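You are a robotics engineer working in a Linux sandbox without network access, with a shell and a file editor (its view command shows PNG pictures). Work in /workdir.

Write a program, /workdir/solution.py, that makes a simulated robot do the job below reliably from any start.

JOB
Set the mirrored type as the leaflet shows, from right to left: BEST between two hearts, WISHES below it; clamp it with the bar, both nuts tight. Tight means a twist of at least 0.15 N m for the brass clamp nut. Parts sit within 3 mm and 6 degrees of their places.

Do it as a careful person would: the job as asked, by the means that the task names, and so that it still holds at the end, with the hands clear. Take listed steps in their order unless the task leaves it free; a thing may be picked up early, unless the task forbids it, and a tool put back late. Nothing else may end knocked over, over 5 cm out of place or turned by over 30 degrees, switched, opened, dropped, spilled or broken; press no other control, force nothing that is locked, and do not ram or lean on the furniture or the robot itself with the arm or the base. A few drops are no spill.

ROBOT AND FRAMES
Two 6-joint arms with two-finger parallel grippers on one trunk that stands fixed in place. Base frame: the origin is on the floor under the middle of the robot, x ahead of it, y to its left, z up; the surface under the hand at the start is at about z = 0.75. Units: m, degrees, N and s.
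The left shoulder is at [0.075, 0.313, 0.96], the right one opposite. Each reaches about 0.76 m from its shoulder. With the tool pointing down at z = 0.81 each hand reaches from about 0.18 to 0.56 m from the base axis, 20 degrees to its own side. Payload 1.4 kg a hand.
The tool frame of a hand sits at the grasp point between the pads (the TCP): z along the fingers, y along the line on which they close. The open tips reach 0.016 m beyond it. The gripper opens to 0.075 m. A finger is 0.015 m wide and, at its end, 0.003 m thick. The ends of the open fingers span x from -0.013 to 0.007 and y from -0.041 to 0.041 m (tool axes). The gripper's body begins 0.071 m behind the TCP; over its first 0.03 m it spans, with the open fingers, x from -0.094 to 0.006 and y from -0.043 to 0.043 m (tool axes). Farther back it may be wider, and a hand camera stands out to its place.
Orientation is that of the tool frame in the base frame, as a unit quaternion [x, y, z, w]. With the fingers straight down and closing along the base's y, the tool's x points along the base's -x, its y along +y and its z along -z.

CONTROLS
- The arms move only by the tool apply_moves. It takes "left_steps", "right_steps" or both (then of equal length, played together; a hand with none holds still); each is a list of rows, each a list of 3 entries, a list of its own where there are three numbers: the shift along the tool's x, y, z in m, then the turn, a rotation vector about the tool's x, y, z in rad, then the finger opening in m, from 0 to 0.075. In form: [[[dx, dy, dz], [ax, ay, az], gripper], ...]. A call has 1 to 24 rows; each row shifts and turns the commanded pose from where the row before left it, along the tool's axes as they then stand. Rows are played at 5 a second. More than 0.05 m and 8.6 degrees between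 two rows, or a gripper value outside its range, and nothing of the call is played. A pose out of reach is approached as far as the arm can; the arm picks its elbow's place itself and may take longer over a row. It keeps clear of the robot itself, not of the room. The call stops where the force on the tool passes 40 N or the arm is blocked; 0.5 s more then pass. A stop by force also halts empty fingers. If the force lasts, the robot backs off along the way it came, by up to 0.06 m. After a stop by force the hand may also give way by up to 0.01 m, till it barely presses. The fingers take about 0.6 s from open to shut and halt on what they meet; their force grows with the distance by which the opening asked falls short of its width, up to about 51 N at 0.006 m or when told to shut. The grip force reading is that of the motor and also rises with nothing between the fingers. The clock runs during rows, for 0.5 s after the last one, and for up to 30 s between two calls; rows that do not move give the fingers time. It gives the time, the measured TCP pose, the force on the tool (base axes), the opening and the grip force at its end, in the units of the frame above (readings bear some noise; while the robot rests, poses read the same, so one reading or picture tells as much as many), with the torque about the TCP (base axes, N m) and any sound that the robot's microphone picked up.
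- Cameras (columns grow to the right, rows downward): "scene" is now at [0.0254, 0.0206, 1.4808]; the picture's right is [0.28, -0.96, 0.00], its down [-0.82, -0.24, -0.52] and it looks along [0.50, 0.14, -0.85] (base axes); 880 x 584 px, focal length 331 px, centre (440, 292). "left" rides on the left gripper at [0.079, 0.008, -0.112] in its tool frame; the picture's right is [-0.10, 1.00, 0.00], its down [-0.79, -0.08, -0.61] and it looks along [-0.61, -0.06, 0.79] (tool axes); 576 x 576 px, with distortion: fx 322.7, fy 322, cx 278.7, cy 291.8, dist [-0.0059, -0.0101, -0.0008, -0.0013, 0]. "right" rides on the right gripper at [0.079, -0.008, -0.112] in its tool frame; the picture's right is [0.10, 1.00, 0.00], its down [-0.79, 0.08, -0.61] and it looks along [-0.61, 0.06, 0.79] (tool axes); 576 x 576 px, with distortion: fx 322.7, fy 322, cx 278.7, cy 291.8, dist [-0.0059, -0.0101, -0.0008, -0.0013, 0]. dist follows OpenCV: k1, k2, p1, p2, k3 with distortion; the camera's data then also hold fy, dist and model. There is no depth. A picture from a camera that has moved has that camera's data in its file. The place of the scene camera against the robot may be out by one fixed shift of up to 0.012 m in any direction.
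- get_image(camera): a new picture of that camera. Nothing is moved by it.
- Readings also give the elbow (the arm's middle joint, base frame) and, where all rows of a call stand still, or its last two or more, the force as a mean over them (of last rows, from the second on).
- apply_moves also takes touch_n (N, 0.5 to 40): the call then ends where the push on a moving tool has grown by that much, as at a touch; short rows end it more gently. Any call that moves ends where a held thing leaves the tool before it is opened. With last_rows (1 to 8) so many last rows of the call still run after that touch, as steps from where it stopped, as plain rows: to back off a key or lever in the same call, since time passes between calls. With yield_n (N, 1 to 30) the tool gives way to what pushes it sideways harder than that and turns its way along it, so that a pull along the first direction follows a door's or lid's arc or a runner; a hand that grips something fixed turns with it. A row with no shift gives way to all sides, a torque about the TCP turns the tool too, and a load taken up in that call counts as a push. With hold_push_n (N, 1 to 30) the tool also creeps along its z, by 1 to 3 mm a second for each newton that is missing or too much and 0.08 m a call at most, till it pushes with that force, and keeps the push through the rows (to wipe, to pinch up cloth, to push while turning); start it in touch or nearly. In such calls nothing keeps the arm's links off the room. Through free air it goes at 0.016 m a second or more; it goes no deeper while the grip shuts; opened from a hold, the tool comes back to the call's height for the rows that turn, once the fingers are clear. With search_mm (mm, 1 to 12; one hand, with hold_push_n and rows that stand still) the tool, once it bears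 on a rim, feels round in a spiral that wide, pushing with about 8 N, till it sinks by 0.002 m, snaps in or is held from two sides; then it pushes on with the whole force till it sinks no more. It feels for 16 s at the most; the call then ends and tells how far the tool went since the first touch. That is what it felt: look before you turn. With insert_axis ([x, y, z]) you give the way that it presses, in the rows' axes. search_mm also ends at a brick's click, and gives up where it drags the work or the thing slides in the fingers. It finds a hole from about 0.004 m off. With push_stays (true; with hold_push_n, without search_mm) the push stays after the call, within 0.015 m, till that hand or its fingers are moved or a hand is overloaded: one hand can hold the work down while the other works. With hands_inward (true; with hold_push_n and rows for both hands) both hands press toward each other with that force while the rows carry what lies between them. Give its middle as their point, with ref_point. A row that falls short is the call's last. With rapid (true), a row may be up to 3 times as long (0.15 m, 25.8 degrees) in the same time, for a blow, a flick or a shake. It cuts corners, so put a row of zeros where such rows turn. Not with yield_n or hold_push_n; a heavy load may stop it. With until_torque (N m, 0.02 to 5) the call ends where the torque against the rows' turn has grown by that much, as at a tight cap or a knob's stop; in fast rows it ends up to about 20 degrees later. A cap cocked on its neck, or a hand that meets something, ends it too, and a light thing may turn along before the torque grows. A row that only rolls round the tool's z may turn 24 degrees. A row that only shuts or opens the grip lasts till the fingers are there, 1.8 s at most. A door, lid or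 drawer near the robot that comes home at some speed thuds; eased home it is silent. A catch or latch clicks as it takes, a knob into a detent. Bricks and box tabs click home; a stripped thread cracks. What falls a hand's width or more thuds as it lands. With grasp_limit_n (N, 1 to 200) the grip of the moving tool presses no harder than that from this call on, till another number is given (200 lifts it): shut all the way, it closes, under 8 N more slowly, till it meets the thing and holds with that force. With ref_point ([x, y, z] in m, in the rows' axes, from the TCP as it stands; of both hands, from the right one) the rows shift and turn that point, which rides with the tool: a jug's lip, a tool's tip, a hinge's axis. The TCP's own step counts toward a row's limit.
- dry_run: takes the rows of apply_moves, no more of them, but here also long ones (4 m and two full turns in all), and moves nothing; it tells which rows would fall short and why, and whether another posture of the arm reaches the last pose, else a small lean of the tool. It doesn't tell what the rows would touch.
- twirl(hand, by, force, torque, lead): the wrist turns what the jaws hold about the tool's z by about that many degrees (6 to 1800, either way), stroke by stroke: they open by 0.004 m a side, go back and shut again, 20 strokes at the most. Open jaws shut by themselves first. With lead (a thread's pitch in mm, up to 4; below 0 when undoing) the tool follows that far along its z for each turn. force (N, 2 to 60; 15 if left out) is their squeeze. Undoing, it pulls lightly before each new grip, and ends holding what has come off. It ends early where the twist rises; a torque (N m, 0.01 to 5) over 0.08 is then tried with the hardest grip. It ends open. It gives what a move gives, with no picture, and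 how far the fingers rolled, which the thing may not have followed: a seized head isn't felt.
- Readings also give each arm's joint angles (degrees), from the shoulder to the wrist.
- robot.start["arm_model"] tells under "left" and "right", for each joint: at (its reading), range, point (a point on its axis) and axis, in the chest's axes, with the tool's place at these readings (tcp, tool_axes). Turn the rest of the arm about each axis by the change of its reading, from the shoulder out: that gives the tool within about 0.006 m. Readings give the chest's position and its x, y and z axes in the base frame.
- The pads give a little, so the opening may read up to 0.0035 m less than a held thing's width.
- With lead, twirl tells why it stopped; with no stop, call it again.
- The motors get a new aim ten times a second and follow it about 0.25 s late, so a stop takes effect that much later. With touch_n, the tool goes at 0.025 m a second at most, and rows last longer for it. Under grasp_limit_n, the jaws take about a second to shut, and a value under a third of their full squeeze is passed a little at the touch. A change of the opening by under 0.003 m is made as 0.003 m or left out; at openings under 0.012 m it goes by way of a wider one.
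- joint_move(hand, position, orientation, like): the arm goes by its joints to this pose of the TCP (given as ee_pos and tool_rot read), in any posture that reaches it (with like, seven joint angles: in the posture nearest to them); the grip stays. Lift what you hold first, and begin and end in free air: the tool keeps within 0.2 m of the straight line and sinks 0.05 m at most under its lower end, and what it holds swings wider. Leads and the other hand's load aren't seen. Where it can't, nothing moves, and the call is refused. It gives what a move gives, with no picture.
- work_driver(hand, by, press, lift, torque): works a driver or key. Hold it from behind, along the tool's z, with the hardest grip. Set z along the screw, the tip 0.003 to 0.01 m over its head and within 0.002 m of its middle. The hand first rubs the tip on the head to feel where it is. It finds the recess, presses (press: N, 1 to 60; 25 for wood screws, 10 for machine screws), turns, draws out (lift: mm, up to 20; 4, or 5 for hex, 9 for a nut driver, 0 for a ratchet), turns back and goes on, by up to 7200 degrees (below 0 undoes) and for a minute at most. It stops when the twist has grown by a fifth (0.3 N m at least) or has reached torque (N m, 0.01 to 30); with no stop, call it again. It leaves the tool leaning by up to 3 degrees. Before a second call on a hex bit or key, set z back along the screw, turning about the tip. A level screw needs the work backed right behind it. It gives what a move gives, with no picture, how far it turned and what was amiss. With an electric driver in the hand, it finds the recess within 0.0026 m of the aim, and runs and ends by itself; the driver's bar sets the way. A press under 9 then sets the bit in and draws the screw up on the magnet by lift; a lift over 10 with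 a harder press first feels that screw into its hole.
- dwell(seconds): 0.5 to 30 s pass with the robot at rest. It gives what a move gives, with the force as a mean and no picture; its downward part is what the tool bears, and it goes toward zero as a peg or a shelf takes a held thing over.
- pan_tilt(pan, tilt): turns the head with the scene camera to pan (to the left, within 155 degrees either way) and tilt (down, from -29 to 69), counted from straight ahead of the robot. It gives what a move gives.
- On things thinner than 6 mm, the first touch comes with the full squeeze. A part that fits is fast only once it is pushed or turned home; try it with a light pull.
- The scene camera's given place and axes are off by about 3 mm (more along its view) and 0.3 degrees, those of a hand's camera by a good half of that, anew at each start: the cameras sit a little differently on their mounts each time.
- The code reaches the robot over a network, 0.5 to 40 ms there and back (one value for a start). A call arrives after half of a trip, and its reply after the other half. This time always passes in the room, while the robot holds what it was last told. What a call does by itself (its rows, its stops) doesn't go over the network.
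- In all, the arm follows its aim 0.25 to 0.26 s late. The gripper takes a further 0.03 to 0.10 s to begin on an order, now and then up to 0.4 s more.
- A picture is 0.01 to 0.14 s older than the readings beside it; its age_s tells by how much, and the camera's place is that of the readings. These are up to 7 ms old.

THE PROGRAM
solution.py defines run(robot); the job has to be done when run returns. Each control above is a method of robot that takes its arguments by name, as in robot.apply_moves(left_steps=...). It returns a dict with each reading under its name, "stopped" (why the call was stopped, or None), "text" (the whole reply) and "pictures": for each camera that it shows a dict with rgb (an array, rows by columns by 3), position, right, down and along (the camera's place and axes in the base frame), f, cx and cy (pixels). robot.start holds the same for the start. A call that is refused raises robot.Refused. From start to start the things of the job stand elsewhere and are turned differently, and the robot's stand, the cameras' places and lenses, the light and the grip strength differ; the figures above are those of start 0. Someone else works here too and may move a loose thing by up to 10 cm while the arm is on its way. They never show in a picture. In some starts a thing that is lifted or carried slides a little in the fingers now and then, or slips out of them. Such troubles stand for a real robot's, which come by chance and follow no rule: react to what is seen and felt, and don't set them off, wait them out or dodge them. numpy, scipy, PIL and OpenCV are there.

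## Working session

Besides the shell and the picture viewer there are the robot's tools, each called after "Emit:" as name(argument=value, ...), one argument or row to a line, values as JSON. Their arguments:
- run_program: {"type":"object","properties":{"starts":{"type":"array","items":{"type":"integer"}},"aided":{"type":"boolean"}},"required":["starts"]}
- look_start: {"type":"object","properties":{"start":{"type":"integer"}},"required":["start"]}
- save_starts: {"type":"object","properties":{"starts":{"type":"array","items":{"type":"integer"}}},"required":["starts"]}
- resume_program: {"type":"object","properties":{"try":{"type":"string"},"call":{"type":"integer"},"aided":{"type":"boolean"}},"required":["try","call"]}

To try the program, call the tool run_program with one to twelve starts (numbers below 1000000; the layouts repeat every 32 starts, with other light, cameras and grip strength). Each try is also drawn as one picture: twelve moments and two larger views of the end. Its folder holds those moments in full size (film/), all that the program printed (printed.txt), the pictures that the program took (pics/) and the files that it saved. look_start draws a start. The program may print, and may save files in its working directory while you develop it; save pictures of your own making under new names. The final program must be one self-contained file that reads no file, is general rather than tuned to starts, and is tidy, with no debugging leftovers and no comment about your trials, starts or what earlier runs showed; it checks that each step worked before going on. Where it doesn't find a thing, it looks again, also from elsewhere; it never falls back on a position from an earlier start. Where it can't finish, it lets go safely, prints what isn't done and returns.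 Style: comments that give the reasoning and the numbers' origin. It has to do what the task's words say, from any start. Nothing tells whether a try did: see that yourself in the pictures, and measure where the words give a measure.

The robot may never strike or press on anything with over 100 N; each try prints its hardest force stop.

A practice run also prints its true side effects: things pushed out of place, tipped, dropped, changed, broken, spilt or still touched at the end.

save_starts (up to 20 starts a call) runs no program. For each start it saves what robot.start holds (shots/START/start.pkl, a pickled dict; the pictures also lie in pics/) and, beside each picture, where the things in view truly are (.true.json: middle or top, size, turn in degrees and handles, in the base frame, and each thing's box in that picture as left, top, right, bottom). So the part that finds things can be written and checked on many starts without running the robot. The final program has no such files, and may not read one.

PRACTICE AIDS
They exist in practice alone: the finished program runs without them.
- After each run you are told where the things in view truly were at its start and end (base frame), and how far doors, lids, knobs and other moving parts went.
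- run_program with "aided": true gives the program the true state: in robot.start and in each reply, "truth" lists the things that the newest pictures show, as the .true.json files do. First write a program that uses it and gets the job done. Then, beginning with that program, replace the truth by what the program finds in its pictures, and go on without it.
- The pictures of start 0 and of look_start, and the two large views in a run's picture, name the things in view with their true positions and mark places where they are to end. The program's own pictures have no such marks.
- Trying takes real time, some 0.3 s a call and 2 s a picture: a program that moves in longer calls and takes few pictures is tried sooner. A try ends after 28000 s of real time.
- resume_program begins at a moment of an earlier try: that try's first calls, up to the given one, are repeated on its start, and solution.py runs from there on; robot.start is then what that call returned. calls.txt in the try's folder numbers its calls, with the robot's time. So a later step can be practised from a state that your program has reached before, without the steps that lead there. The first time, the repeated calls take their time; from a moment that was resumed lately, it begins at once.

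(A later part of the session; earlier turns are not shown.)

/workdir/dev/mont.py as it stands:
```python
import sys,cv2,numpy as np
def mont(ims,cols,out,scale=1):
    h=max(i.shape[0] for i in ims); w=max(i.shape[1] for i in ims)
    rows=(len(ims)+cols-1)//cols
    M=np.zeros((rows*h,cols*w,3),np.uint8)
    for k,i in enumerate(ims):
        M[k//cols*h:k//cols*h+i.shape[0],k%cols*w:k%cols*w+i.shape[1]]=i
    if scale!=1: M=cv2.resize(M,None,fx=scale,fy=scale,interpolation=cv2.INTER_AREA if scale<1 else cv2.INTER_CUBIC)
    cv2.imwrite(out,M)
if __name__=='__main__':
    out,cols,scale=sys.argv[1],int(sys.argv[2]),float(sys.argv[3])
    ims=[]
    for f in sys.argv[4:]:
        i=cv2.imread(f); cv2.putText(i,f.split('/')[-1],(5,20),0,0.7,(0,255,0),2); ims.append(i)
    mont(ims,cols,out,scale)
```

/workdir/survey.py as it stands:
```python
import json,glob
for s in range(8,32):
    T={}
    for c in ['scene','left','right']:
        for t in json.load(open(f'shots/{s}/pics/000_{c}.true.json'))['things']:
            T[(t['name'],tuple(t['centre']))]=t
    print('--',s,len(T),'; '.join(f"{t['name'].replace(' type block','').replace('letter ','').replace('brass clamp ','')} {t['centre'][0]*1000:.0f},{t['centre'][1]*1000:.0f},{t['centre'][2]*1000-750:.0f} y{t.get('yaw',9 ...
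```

View /tmp/a.png

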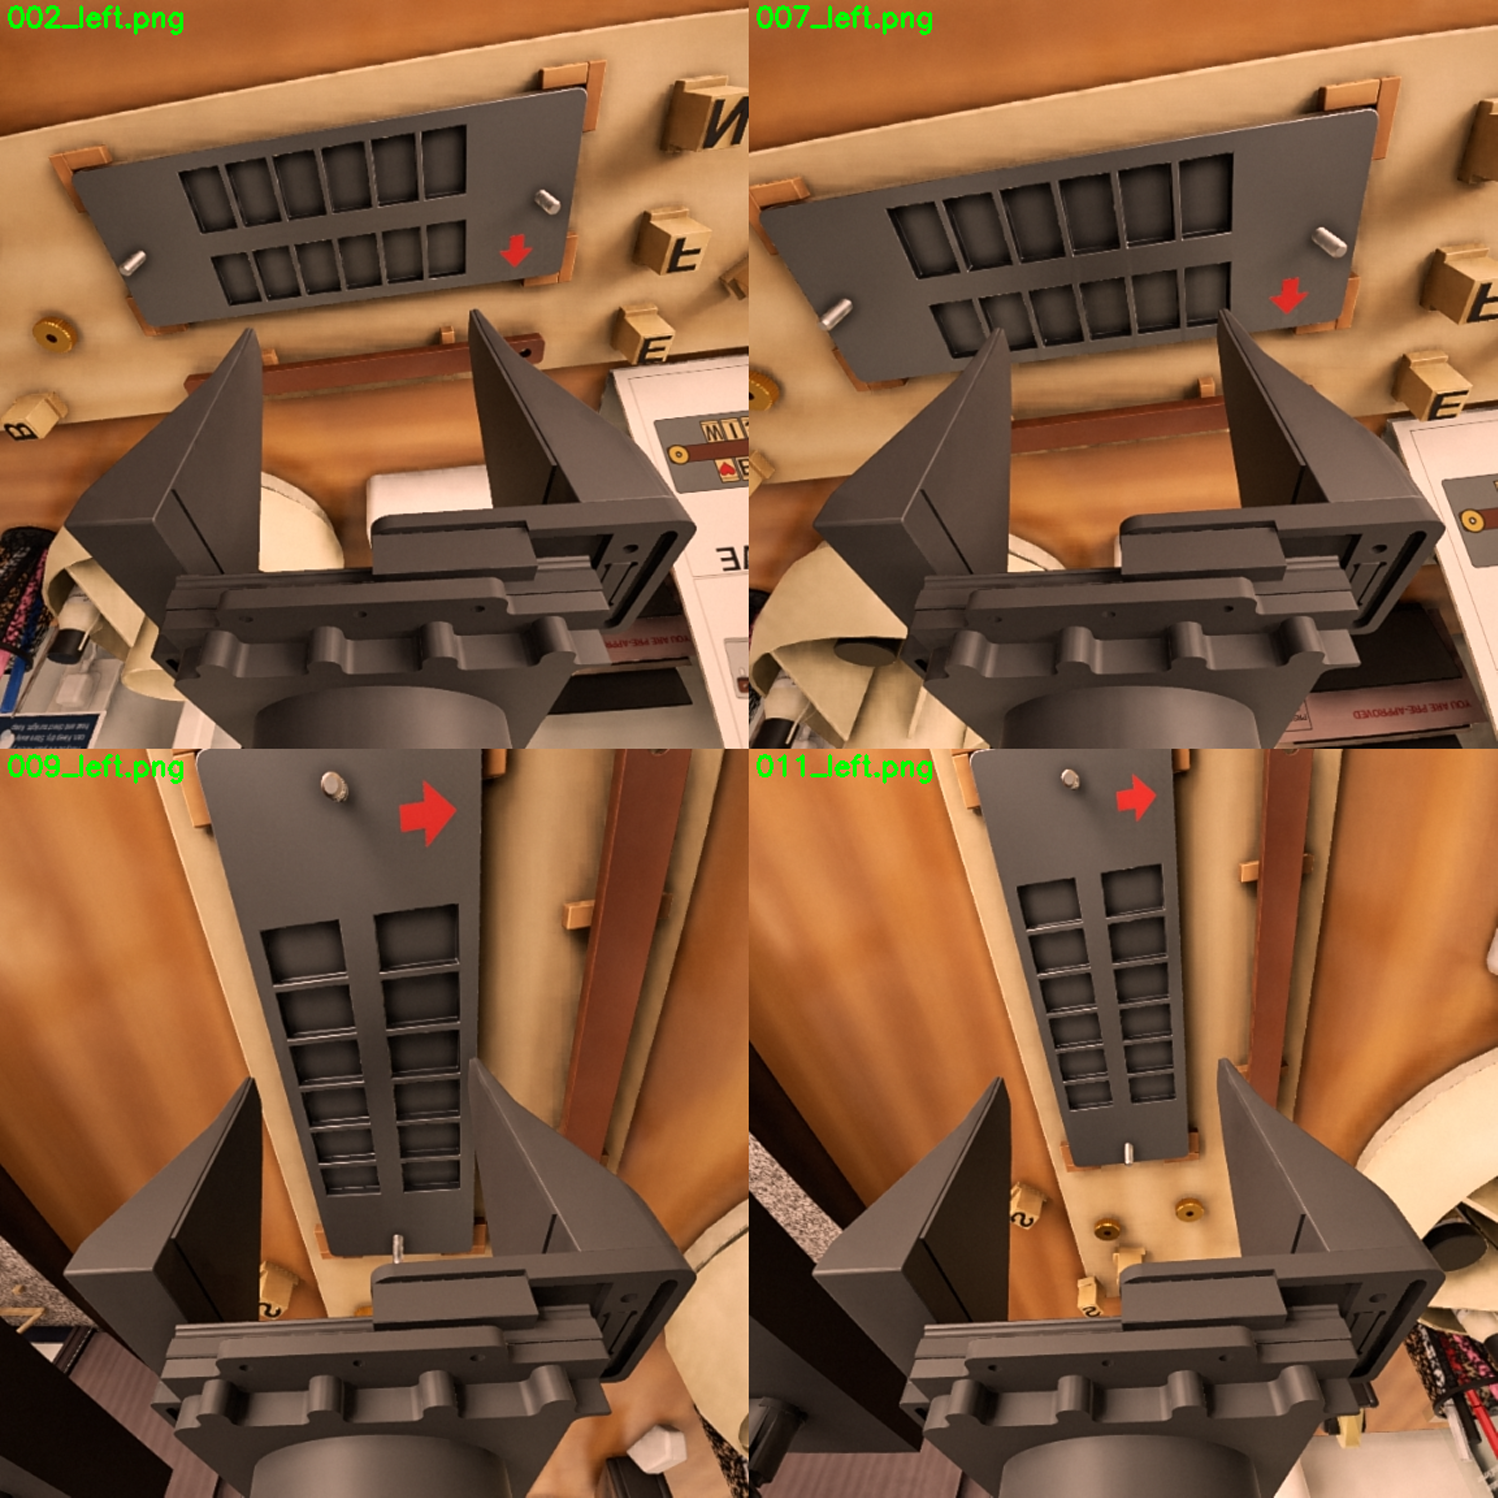

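View /tmp/b.png

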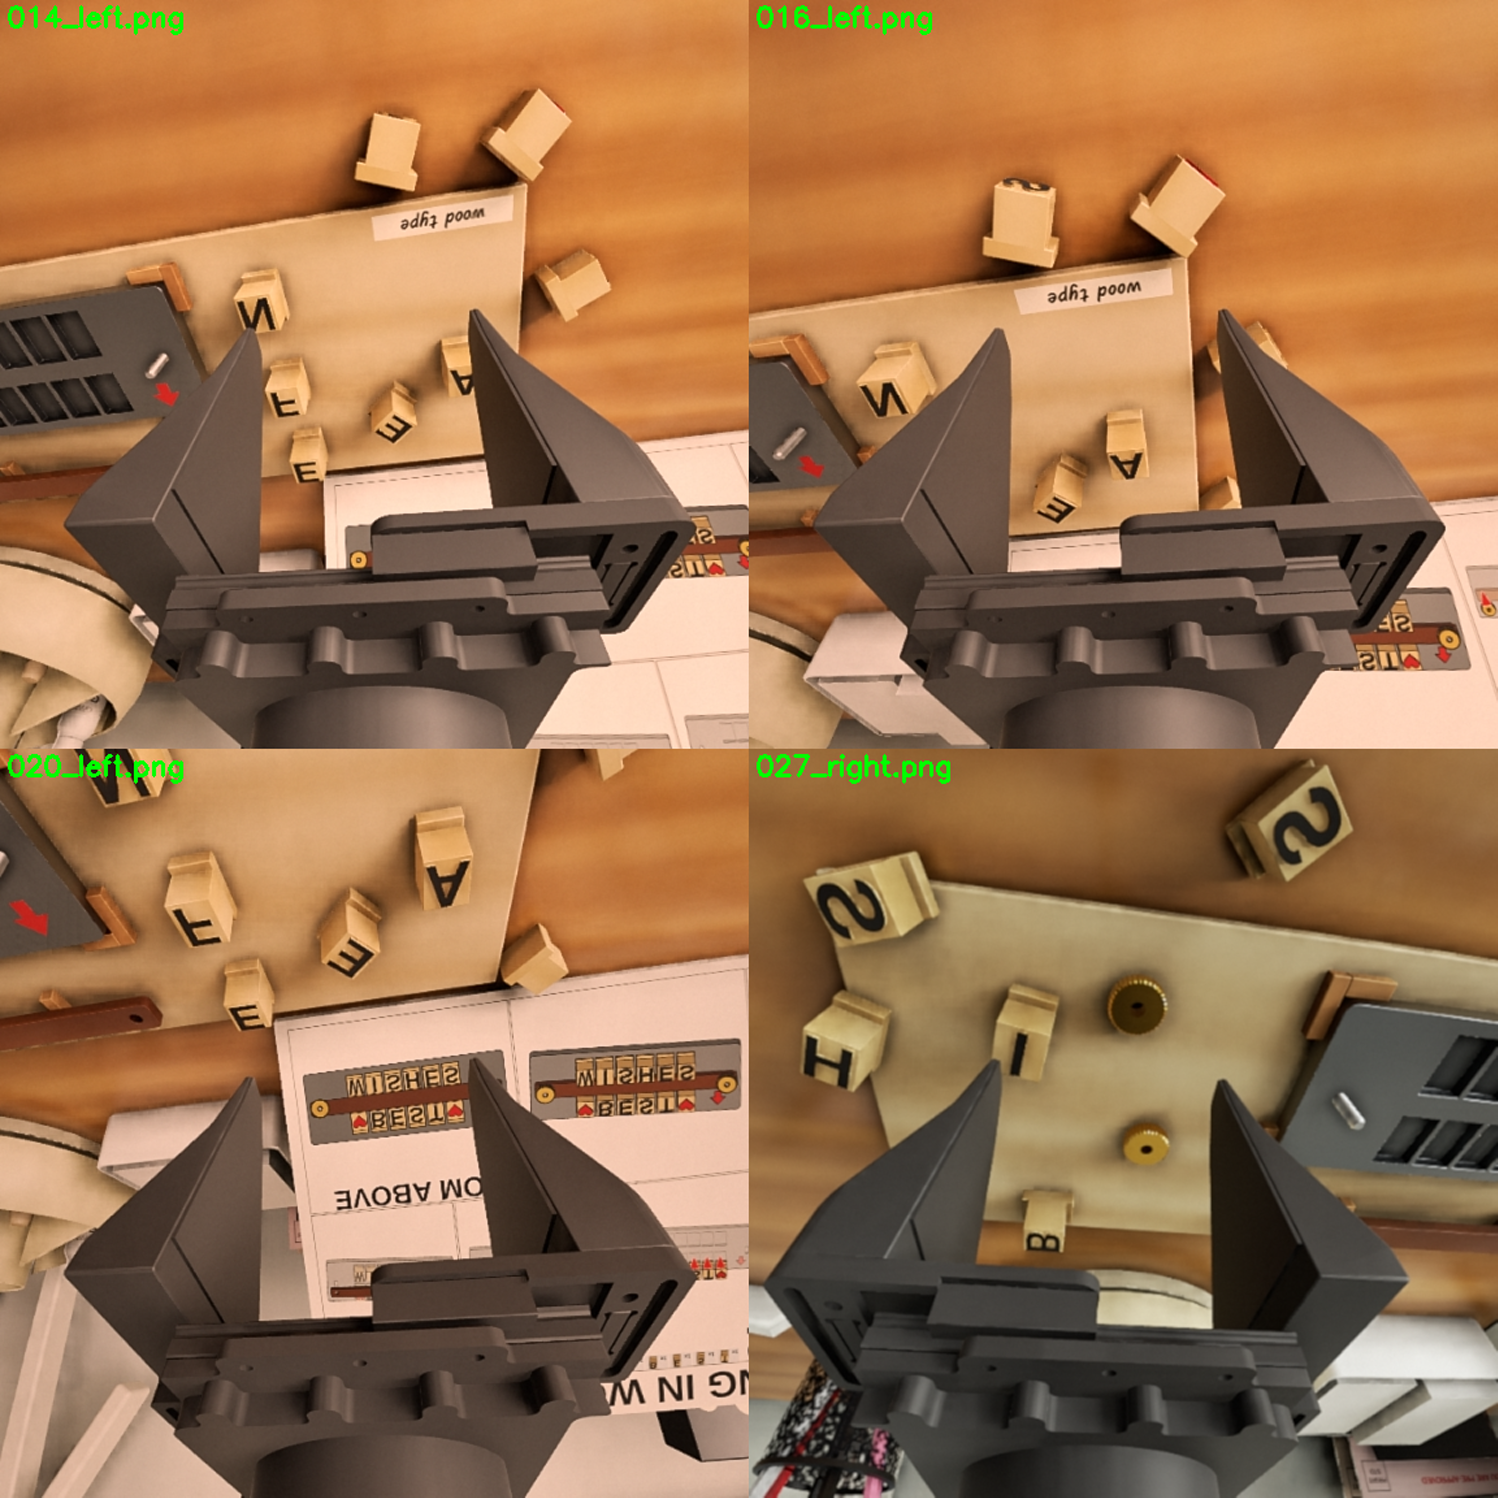

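```bash
cd /workdir; python3 - <<'E'
import cv2,sys
sys.path.insert(0,'dev')
from mont import mont
P='runs/004_start0/pics/'
a=cv2.imread(P+'009_left.png')[0:260,140:400]; b=cv2.imread(P+'007_left.png')[60:320,260:520]
c=cv2.imread(P+'016_left.png')[100:230,160:420]; d=cv2.imread(P+'027_right.png')[0:260,30:460]
mont([cv2.resize(x,None,fx=3,fy=3,interpolation=cv2.INTER_CUBIC) for x in (a,b)],2,'/tmp/a.png')
ims=[cv2.imread(f'shots/{s}/pics/000_scene.png')[130:480,130:750] for s in (2,3,4,9,10,13,18,19,22,30)]
mont(ims[:6],2,'/tmp/b.png',1.2)
E
```

```text
(no output)
```

View /tmp/a.png

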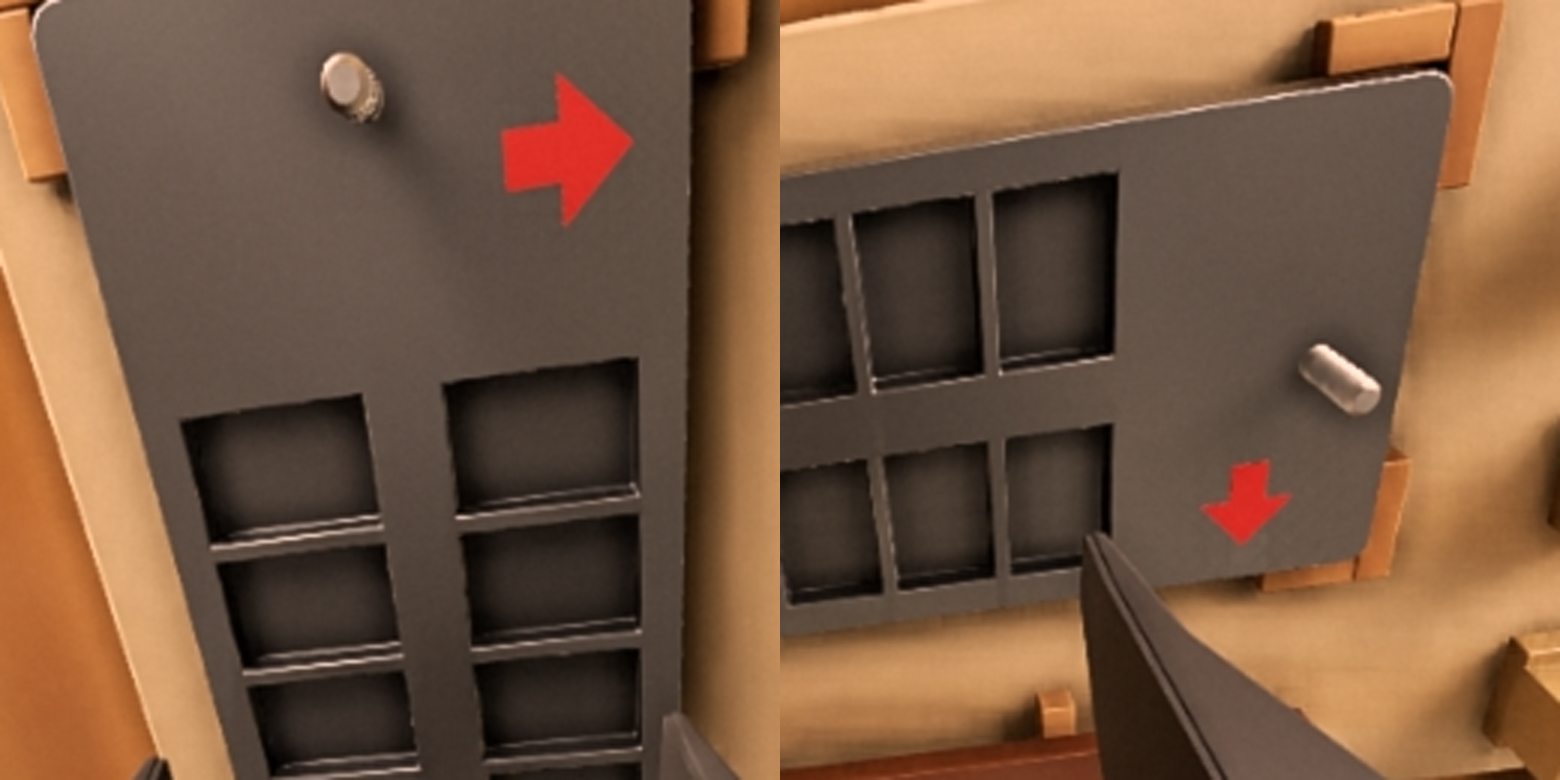

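View /tmp/b.png

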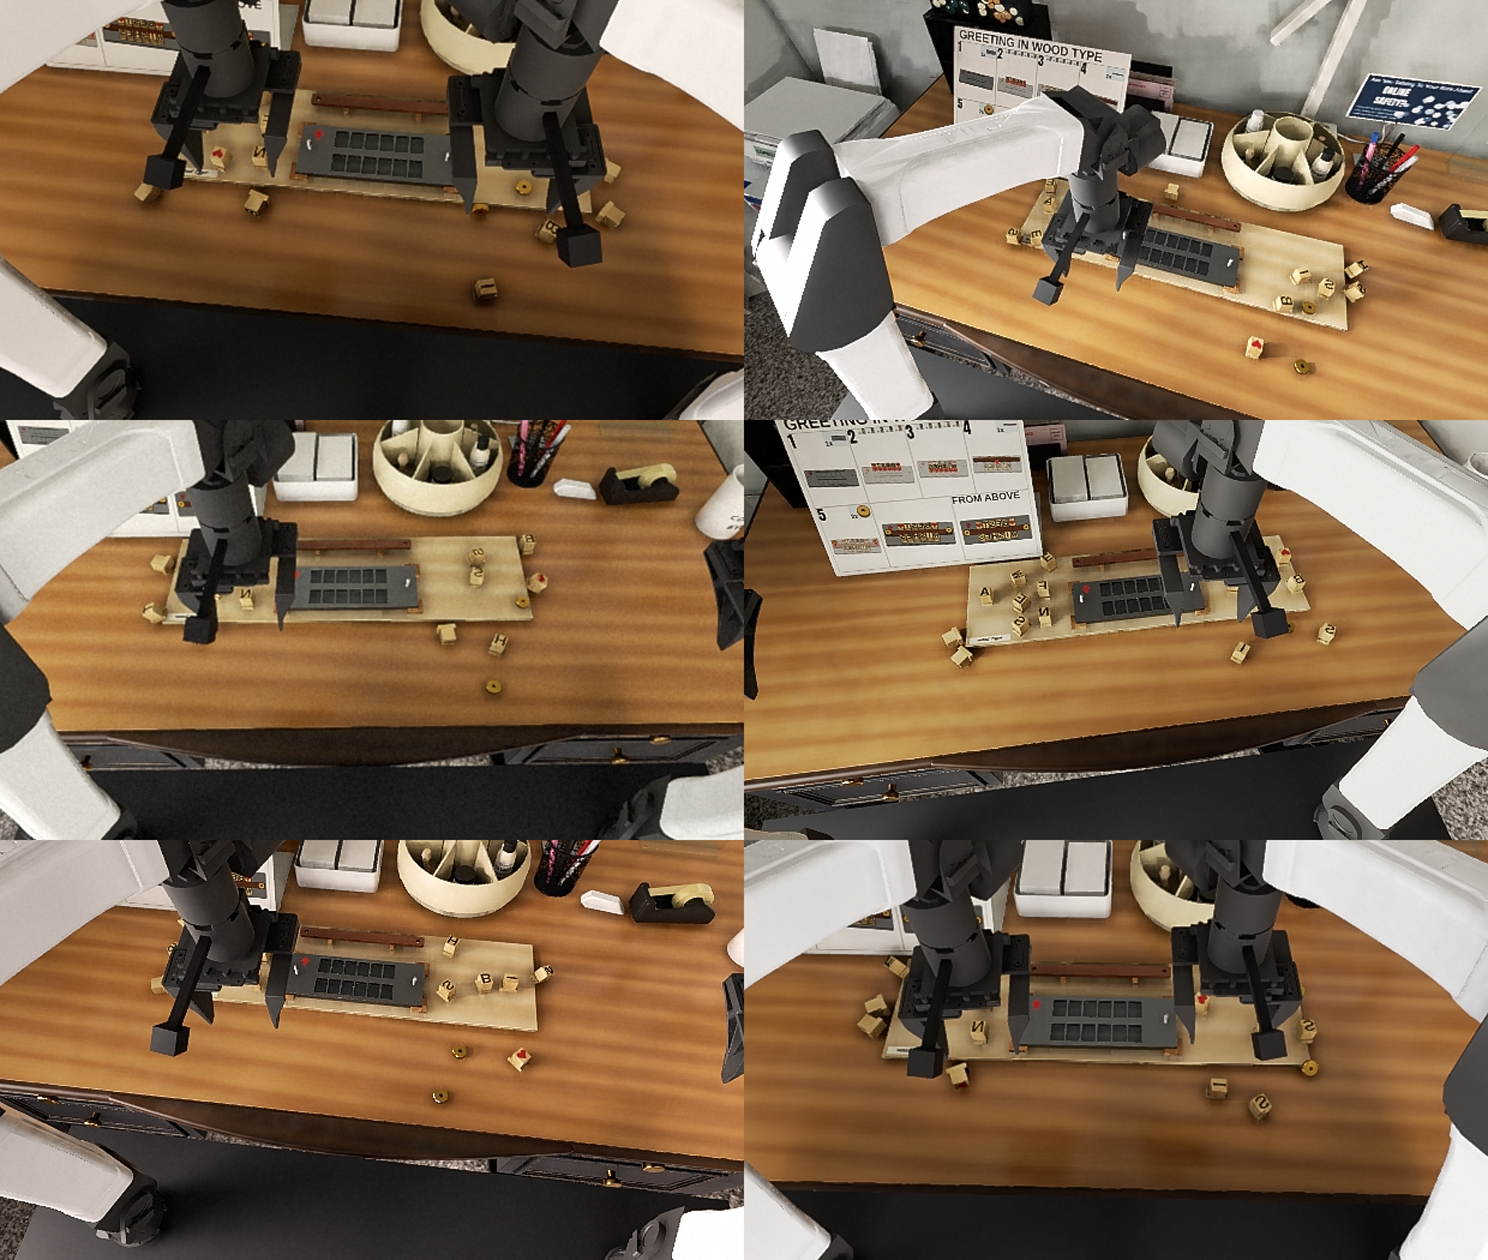

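View /workdir/runs/004_start0/film.png

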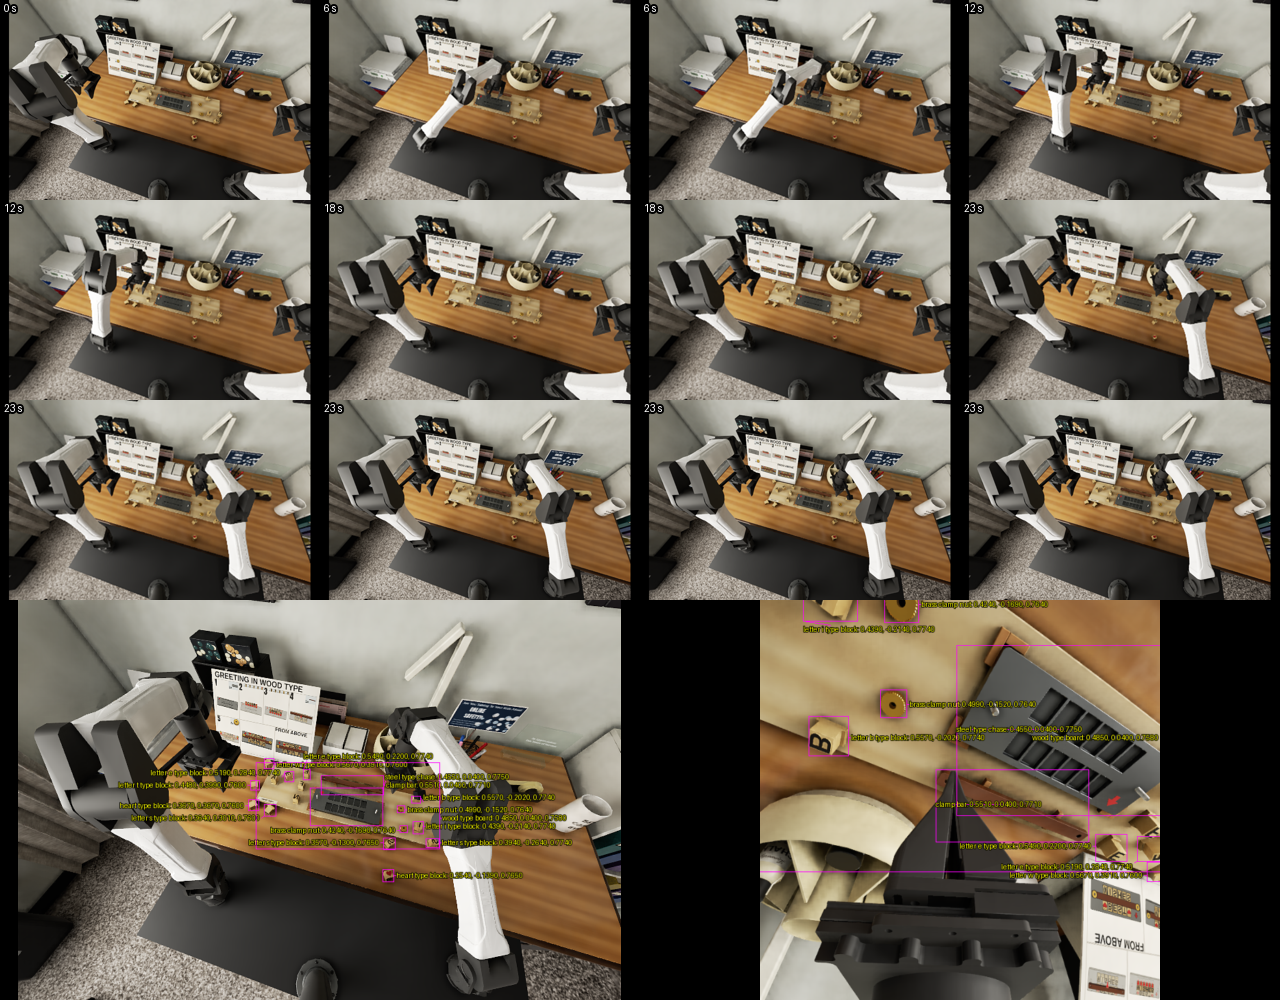

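```bash
cd /workdir
mv survey.py dev/
cat > dev/t1.py <<'E'
import cv2,json,numpy as np
from scipy.spatial.transform import Rotation as Rot
P='runs/004_start0/pics/'
j=json.load(open(P+'002_left.json')); im=cv2.imread(P+'002_left.png')
K=np.array([[j['f'],0,j['cx']],[0,j['fy'],j['cy']],[0,0,1]]);D=np.array(j['dist'],float)
px=np.array([(70,170),(588,86),(567,279),(143,331)])/1.3
obj=np.array([[-45,-125,0],[-45,125,0],[45,125,0],[45,-125,0]],float)/1000
ok,rv,tv=cv2.solvePnP(obj,px,K,D,flags=cv2.SOLVEPNP_IPPE)
R=cv2.Rodrigues(rv)[0]; print(-R.T@tv.ravel()+[0.455,0.04,0.767], j['position'])
Rr=np.array([j['right'],j['down'],j['along']]); print(Rot.from_matrix(R.T@Rr).as_rotvec(degrees=True))
s=5
xs=np.arange(60,-60,-1/s); ys=np.arange(140,-140,-1/s)
X,Y=np.meshgrid(xs,ys,indexing='ij')
uv=cv2.projectPoints(np.stack([X,Y,0*X],-1).reshape(-1,3)/1000,rv,tv,K,D)[0].reshape(*X.shape,2).astype(np.float32)
r=cv2.remap(im,uv[...,0],uv[...,1],cv2.INTER_CUBIC)
for y in range(-140,141,10): cv2.line(r,((140-y)*s,0),((140-y)*s,20),(0,255,0)); cv2.putText(r,str(y),((140-y)*s-10,35),0,0.4,(0,255,0))
for x in range(-60,61,10): cv2.line(r,(0,(60-x)*s),(20,(60-x)*s),(0,255,0)); cv2.putText(r,str(x),(22,(60-x)*s+4),0,0.4,(0,255,0))
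cv2.imwrite('/tmp/a.png',r)
E
python3 dev/t1.py
```

```text
[0.40660125 0.06965994 0.99537128] [0.3812, 0.0501, 1.0053]
[ 3.64525286 12.14776724 -2.79198718]
```

View /tmp/a.png

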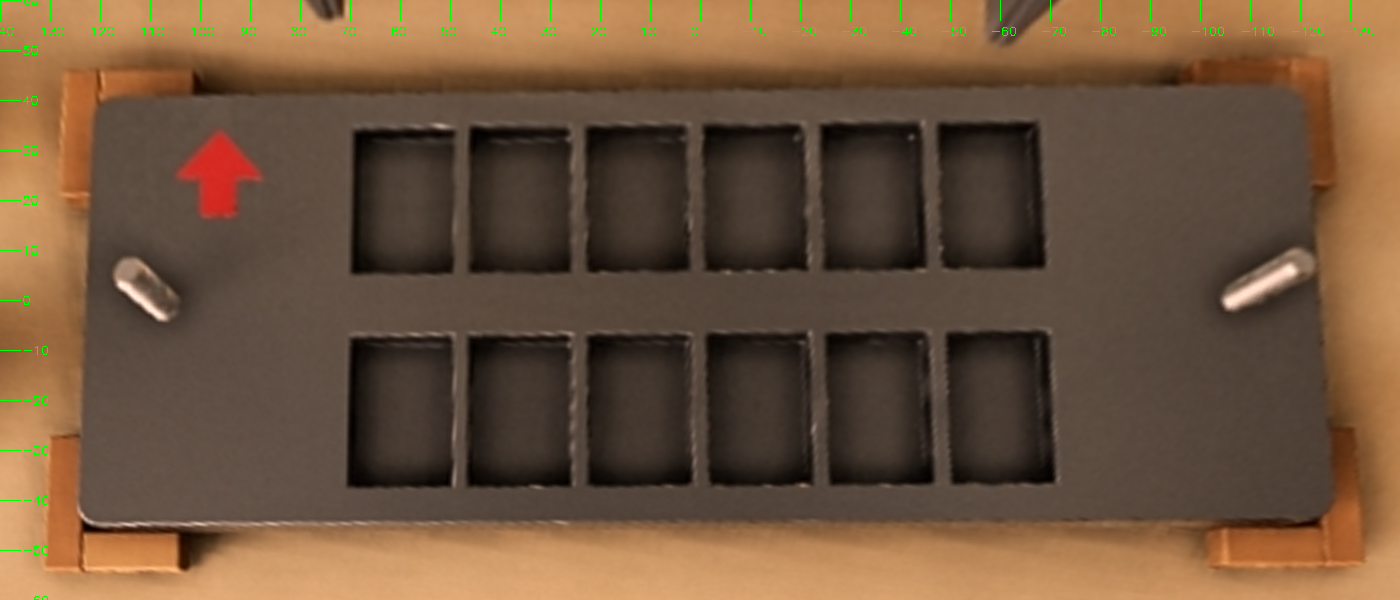

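```bash
cd /workdir; cat > dev/t2.py <<'E'
import pickle,numpy as np
from scipy.spatial.transform import Rotation as Rot
np.set_printoptions(precision=4,suppress=True)
def conf(m,q):
    T=np.eye(4);out=[]
    for i in range(7):
        a=np.array(m['axis'][i]);p=np.array(m['point'][i])
        if i==2: continue
        a=a/np.linalg.norm(a)
        out.append((T[:3,:3]@p+T[:3,3],T[:3,:3]@a))
        R=Rot.from_rotvec(a*np.radians(q[i]-m['at'][i])).as_matrix()
        E=np.eye(4);E[:3,:3]=R;E[:3,3]=p-R@p;T=T@E
    return out,T[:3,:3]@m['tcp']+T[:3,3],T[:3,:3]@np.array(m['tool_axes']).T
for s in (0,5,18):
  d=pickle.load(open(f'shots/{s}/start.pkl','rb'))
  for h in('left','right'):
    o,p,R=conf(d['arm_model'][h],[0,0,0,90,90,90,0])
    print(s,h,p,R.ravel())
    if s==0:
        for x in o: print('   ',*x)
for s in range(0,32,3):
  d=pickle.load(open(f'shots/{s}/start.pkl','rb'))
  print(s,d['chest position'],d['left_ee_pos'],d['right_ee_pos'],d['head pan, tilt'],d['pictures']['scene']['position'],d['pictures']['scene']['f'],d['pictures']['scene']['rgb'].shape,d['pictures']['left']['f'],d['pictures']['left']['rgb'].shape,d['pictures']['left'].get('dist'))
  for h in ('left','right'):
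    R=Rot.from_quat(d[h+'_tool_rot']).as_matrix();c=d['pictures'][h]
    print('     ',R.T@(c['position']-d[h+'_ee_pos']),R.T@c['along'],R.T@c['right'],c['f'],c['cx'],c['cy'])
E
python3 dev/t2.py
```

```text
0 left [0.281  0.2999 0.0837] [-1.     -0.     -0.      0.      1.     -0.0001  0.     -0.0001 -1.    ]
    [ 0.06    0.3    -0.0409] [ 0.  0. -1.]
    [0.08   0.2999 0.    ] [0. 1. 0.]
    [0.08  0.3   0.264] [0. 1. 0.]
    [0.325  0.3    0.3241] [0. 1. 0.]
    [0.3645 0.3    0.25  ] [1.     0.0001 0.    ]
    [0.325  0.3    0.2147] [0.     0.0001 1.    ]
0 right [ 0.281  -0.3     0.0837] [-1.     -0.      0.0001 -0.      1.      0.0001 -0.0001  0.0001 -1.    ]
    [ 0.06   -0.3    -0.0409] [0. 0. 1.]
    [ 0.08 -0.3   0.  ] [0.0001 1.     0.    ]
    [ 0.08  -0.3    0.264] [0.0001 1.     0.    ]
    [ 0.325 -0.3    0.324] [0.0001 1.     0.    ]
    [ 0.3645 -0.3     0.2501] [-1.      0.     -0.0001]
    [ 0.325  -0.3     0.2147] [ 0.0001  0.0001 -1.    ]
5 left [0.281  0.2999 0.0837] [-1.      0.0001  0.      0.0001  1.     -0.     -0.     -0.     -1.    ]
5 right [ 0.2811 -0.3     0.0837] [-1.     -0.0002 -0.0001 -0.0001  1.      0.     -0.      0.     -1.    ]
18 left [0.281  0.3    0.0837] [-1.     -0.      0.0001 -0.      1.      0.0001 -0.      0.0001 -1.    ]
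18 right [ 0.281  -0.3     0.0837] [-1.      0.      0.      0.      1.     -0.     -0.0001 -0.     -1.    ]
0 [-0.0001, -0.0001, 0.9601] [0.2382, 0.4912, 0.9987] [0.2839, -0.4337, 1.0207] [16.1, 58.7] [0.0254 0.0206 1.4808] 330.7 (584, 880, 3) 322.7 (576, 576, 3) [-0.0059 -0.0101 -0.0008 -0.0013  0.    ]
      [ 0.0789  0.0072 -0.1112] [-0.6105 -0.0613  0.7897] [-0.0978  0.9952  0.0016] 322.7 278.7 291.8
      [ 0.0801 -0.0082 -0.1119] [-0.6096  0.0606  0.7903] [ 0.0978  0.9952 -0.001 ] 322.7 278.7 291.8
3 [0.0001, -0.0, 0.9599] [0.3001, 0.1433, 0.9748] [0.2649, -0.4587, 0.9726] [17.1, 49.8] [0.0352 0.025  1.4932] 346.5 (584, 880, 3) 322.7 (576, 576, 3) [-0.0059 -0.0101 -0.0008 -0.0013  0.    ]
      [ 0.0799  0.0071 -0.111 ] [-0.6082 -0.0602  0.7915] [-0.0968  0.9953  0.0012] 322.7 278.7 291.8
      [ 0.08   -0.0068 -0.112 ] [-0.6088  0.0596  0.791 ] [0.0989 0.9951 0.0009] 322.7 278.7 291.8
6 [0.0, -0.0001, 0.9599] [0.2374, 0.4957, 0.9746] [0.3185, -0.102, 0.9743] [4.2, 60.1] [0.0263 0.0053 1.479 ] 436.4 (584, 880, 3) 322.7 (576, 576, 3) [-0.0059 -0.0101 -0.0008 -0.0013  0.    ]
      [ 0.0787  0.0085 -0.1116] [-0.6077 -0.06    0.7919] [-0.0963  0.9953  0.0016] 322.7 278.7 291.8
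      [ 0.0782 -0.0076 -0.112 ] [-0.6087  0.0595  0.791 ] [0.098  0.9952 0.0005] 322.7 278.7 291.8
9 [0.0002, 0.0, 0.9601] [0.2822, 0.4333, 0.9987] [0.2954, -0.1539, 1.0297] [-7.2, 58.4] [ 0.0282 -0.0093  1.4813] 367.2 (584, 880, 3) 322.7 (576, 576, 3) [-0.0059 -0.0101 -0.0008 -0.0013  0.    ]
      [ 0.078   0.0071 -0.1111] [-0.6095 -0.059   0.7906] [-0.0969  0.9952 -0.0006] 322.7 278.7 291.8
      [ 0.0799 -0.0092 -0.112 ] [-0.6105  0.0612  0.7897] [ 0.0982  0.9952 -0.0012] 322.7 278.7 291.8
12 [0.0, -0.0001, 0.96] [0.3215, 0.2306, 0.9744] [0.283, -0.4312, 0.9719] [7.0, 61.3] [0.0244 0.0086 1.4775] 380.8 (584, 880, 3) 322.7 (576, 576, 3) [-0.0059 -0.0101 -0.0008 -0.0013  0.    ]
      [ 0.0791  0.0086 -0.1114] [-0.6079 -0.0613  0.7917] [-0.0977  0.9952  0.002 ] 322.7 278.7 291.8
      [ 0.0783 -0.0074 -0.1118] [-0.6088  0.0579  0.7912] [0.0978 0.9952 0.0025] 322.7 278.7 291.8
15 [0.0, 0.0, 0.9599] [0.3022, 0.1397, 0.9752] [0.315, -0.1086, 0.9746] [-2.6, 59.4] [ 0.0273 -0.0033  1.48  ] 456.8 (584, 880, 3) 322.7 (576, 576, 3) [-0.0059 -0.0101 -0.0008 -0.0013  0.    ]
      [ 0.0792  0.0081 -0.1115] [-0.6084 -0.0594  0.7915] [-0.098   0.9952 -0.0006] 322.7 278.7 291.8
      [ 0.0788 -0.0065 -0.112 ] [-0.6102  0.0595  0.7901] [ 0.0969  0.9953 -0.    ] 322.7 278.7 291.8
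18 [0.0002, 0.0001, 0.96] [0.2701, 0.4543, 0.9732] [0.2523, -0.471, 1.0188] [-11.8, 53.6] [ 0.033  -0.0165  1.4877] 449.0 (584, 880, 3) 322.7 (576, 576, 3) [-0.0059 -0.0101 -0.0008 -0.0013  0.    ]
      [ 0.0792  0.0084 -0.1111] [-0.6103 -0.0608  0.7899] [-0.0986  0.9952  0.0003] 322.7 278.7 291.8
      [ 0.0779 -0.0074 -0.1117] [-0.6101  0.0583  0.7901] [0.0962 0.9953 0.0008] 322.7 278.7 291.8
21 [-0.0001, 0.0001, 0.96] [0.2525, 0.4737, 0.9957] [0.2715, -0.4534, 0.9734] [-3.6, 48.0] [ 0.0406 -0.0055  1.4959] 452.3 (584, 880, 3) 322.7 (576, 576, 3) [-0.0059 -0.0101 -0.0008 -0.0013  0.    ]
      [ 0.078   0.0083 -0.1111] [-0.6108 -0.0605  0.7895] [-0.0956  0.9954  0.0021] 322.7 278.7 291.8
      [ 0.0789 -0.0089 -0.1115] [-0.6105  0.0603  0.7897] [0.0993 0.9951 0.0007] 322.7 278.7 291.8
24 [0.0001, -0.0001, 0.9598] [0.3436, 0.1974, 0.975] [0.2917, -0.418, 0.9717] [3.5, 56.3] [0.0313 0.0048 1.484 ] 378.9 (584, 880, 3) 322.7 (576, 576, 3) [-0.0059 -0.0101 -0.0008 -0.0013  0.    ]
      [ 0.0777  0.0074 -0.1111] [-0.6077 -0.0594  0.792 ] [-0.0955  0.9954  0.0014] 322.7 278.7 291.8
      [ 0.0793 -0.009  -0.1118] [-0.6095  0.0603  0.7904] [0.0985 0.9952 0.0001] 322.7 278.7 291.8
27 [0.0, -0.0001, 0.9601] [0.303, 0.1437, 1.0109] [0.2736, -0.4438, 0.9718] [-1.8, 60.0] [ 0.0267 -0.0023  1.4792] 419.6 (584, 880, 3) 322.7 (576, 576, 3) [-0.0059 -0.0101 -0.0008 -0.0013  0.    ]
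      [ 0.0794  0.0091 -0.1111] [-0.6096 -0.0608  0.7904] [-0.098   0.9951  0.0009] 322.7 278.7 291.8
      [ 0.0777 -0.0074 -0.1118] [-0.6091  0.0583  0.791 ] [0.0966 0.9953 0.001 ] 322.7 278.7 291.8
30 [0.0002, 0.0, 0.96] [0.2873, 0.1691, 1.0255] [0.317, -0.1018, 0.9744] [7.3, 61.0] [0.0246 0.009  1.4778] 367.6 (584, 880, 3) 322.7 (576, 576, 3) [-0.0059 -0.0101 -0.0008 -0.0013  0.    ]
      [ 0.0799  0.008  -0.1114] [-0.6102 -0.0576  0.7901] [-0.0968  0.9953 -0.0022] 322.7 278.7 291.8
      [ 0.0791 -0.0066 -0.1119] [-0.6098  0.0604  0.7904] [ 0.0981  0.9952 -0.0003] 322.7 278.7 291.8
```

```bash
cd /workdir; python3 - <<'E'
import cv2,sys,numpy as np
sys.path.insert(0,'dev')
from mont import mont
for h in('left','right'):
    G=[]
    for s in range(32):
        g=cv2.cvtColor(cv2.imread(f'shots/{s}/pics/000_{h}.png'),cv2.COLOR_BGR2GRAY).astype(np.float32)
        G.append(np.log(g+10))
    ref=G[0]
    def e(g): 
        g=cv2.GaussianBlur(g,(0,0),1); return np.hypot(cv2.Sobel(g,-1,1,0),cv2.Sobel(g,-1,0,1))
    print(h,[tuple(np.round(cv2.phaseCorrelate(e(ref)[400:540,130:420],e(g)[400:540,130:420])[0],1).tolist()) for g in G[:12]])
    m=np.median([e(g) for g in G],0)
    cv2.imwrite(f'/tmp/{h}.png',np.clip(m*300,0,255).astype(np.uint8))
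mont([cv2.imread('/tmp/left.png'),cv2.imread('/tmp/right.png')],2,'/tmp/a.png',1.3)
E
```

```text
left [(0.0, -0.0), (0.0, 6.6), (0.3, -1.9), (7.0, -3.5), (3.6, -6.8), (-0.4, -5.3), (1.5, -0.3), (-6.5, 1.9), (0.9, 4.6), (2.8, 6.5), (3.1, 3.7), (-0.3, 2.2)]
right [(0.0, -0.0), (-6.4, -12.7), (-0.4, -1.9), (-0.9, -5.3), (-2.2, -12.4), (-0.1, 0.1), (0.3, -9.9), (7.6, -13.9), (0.8, -8.2), (-1.9, -15.4), (-0.0, -4.1), (-4.9, 2.6)]
```

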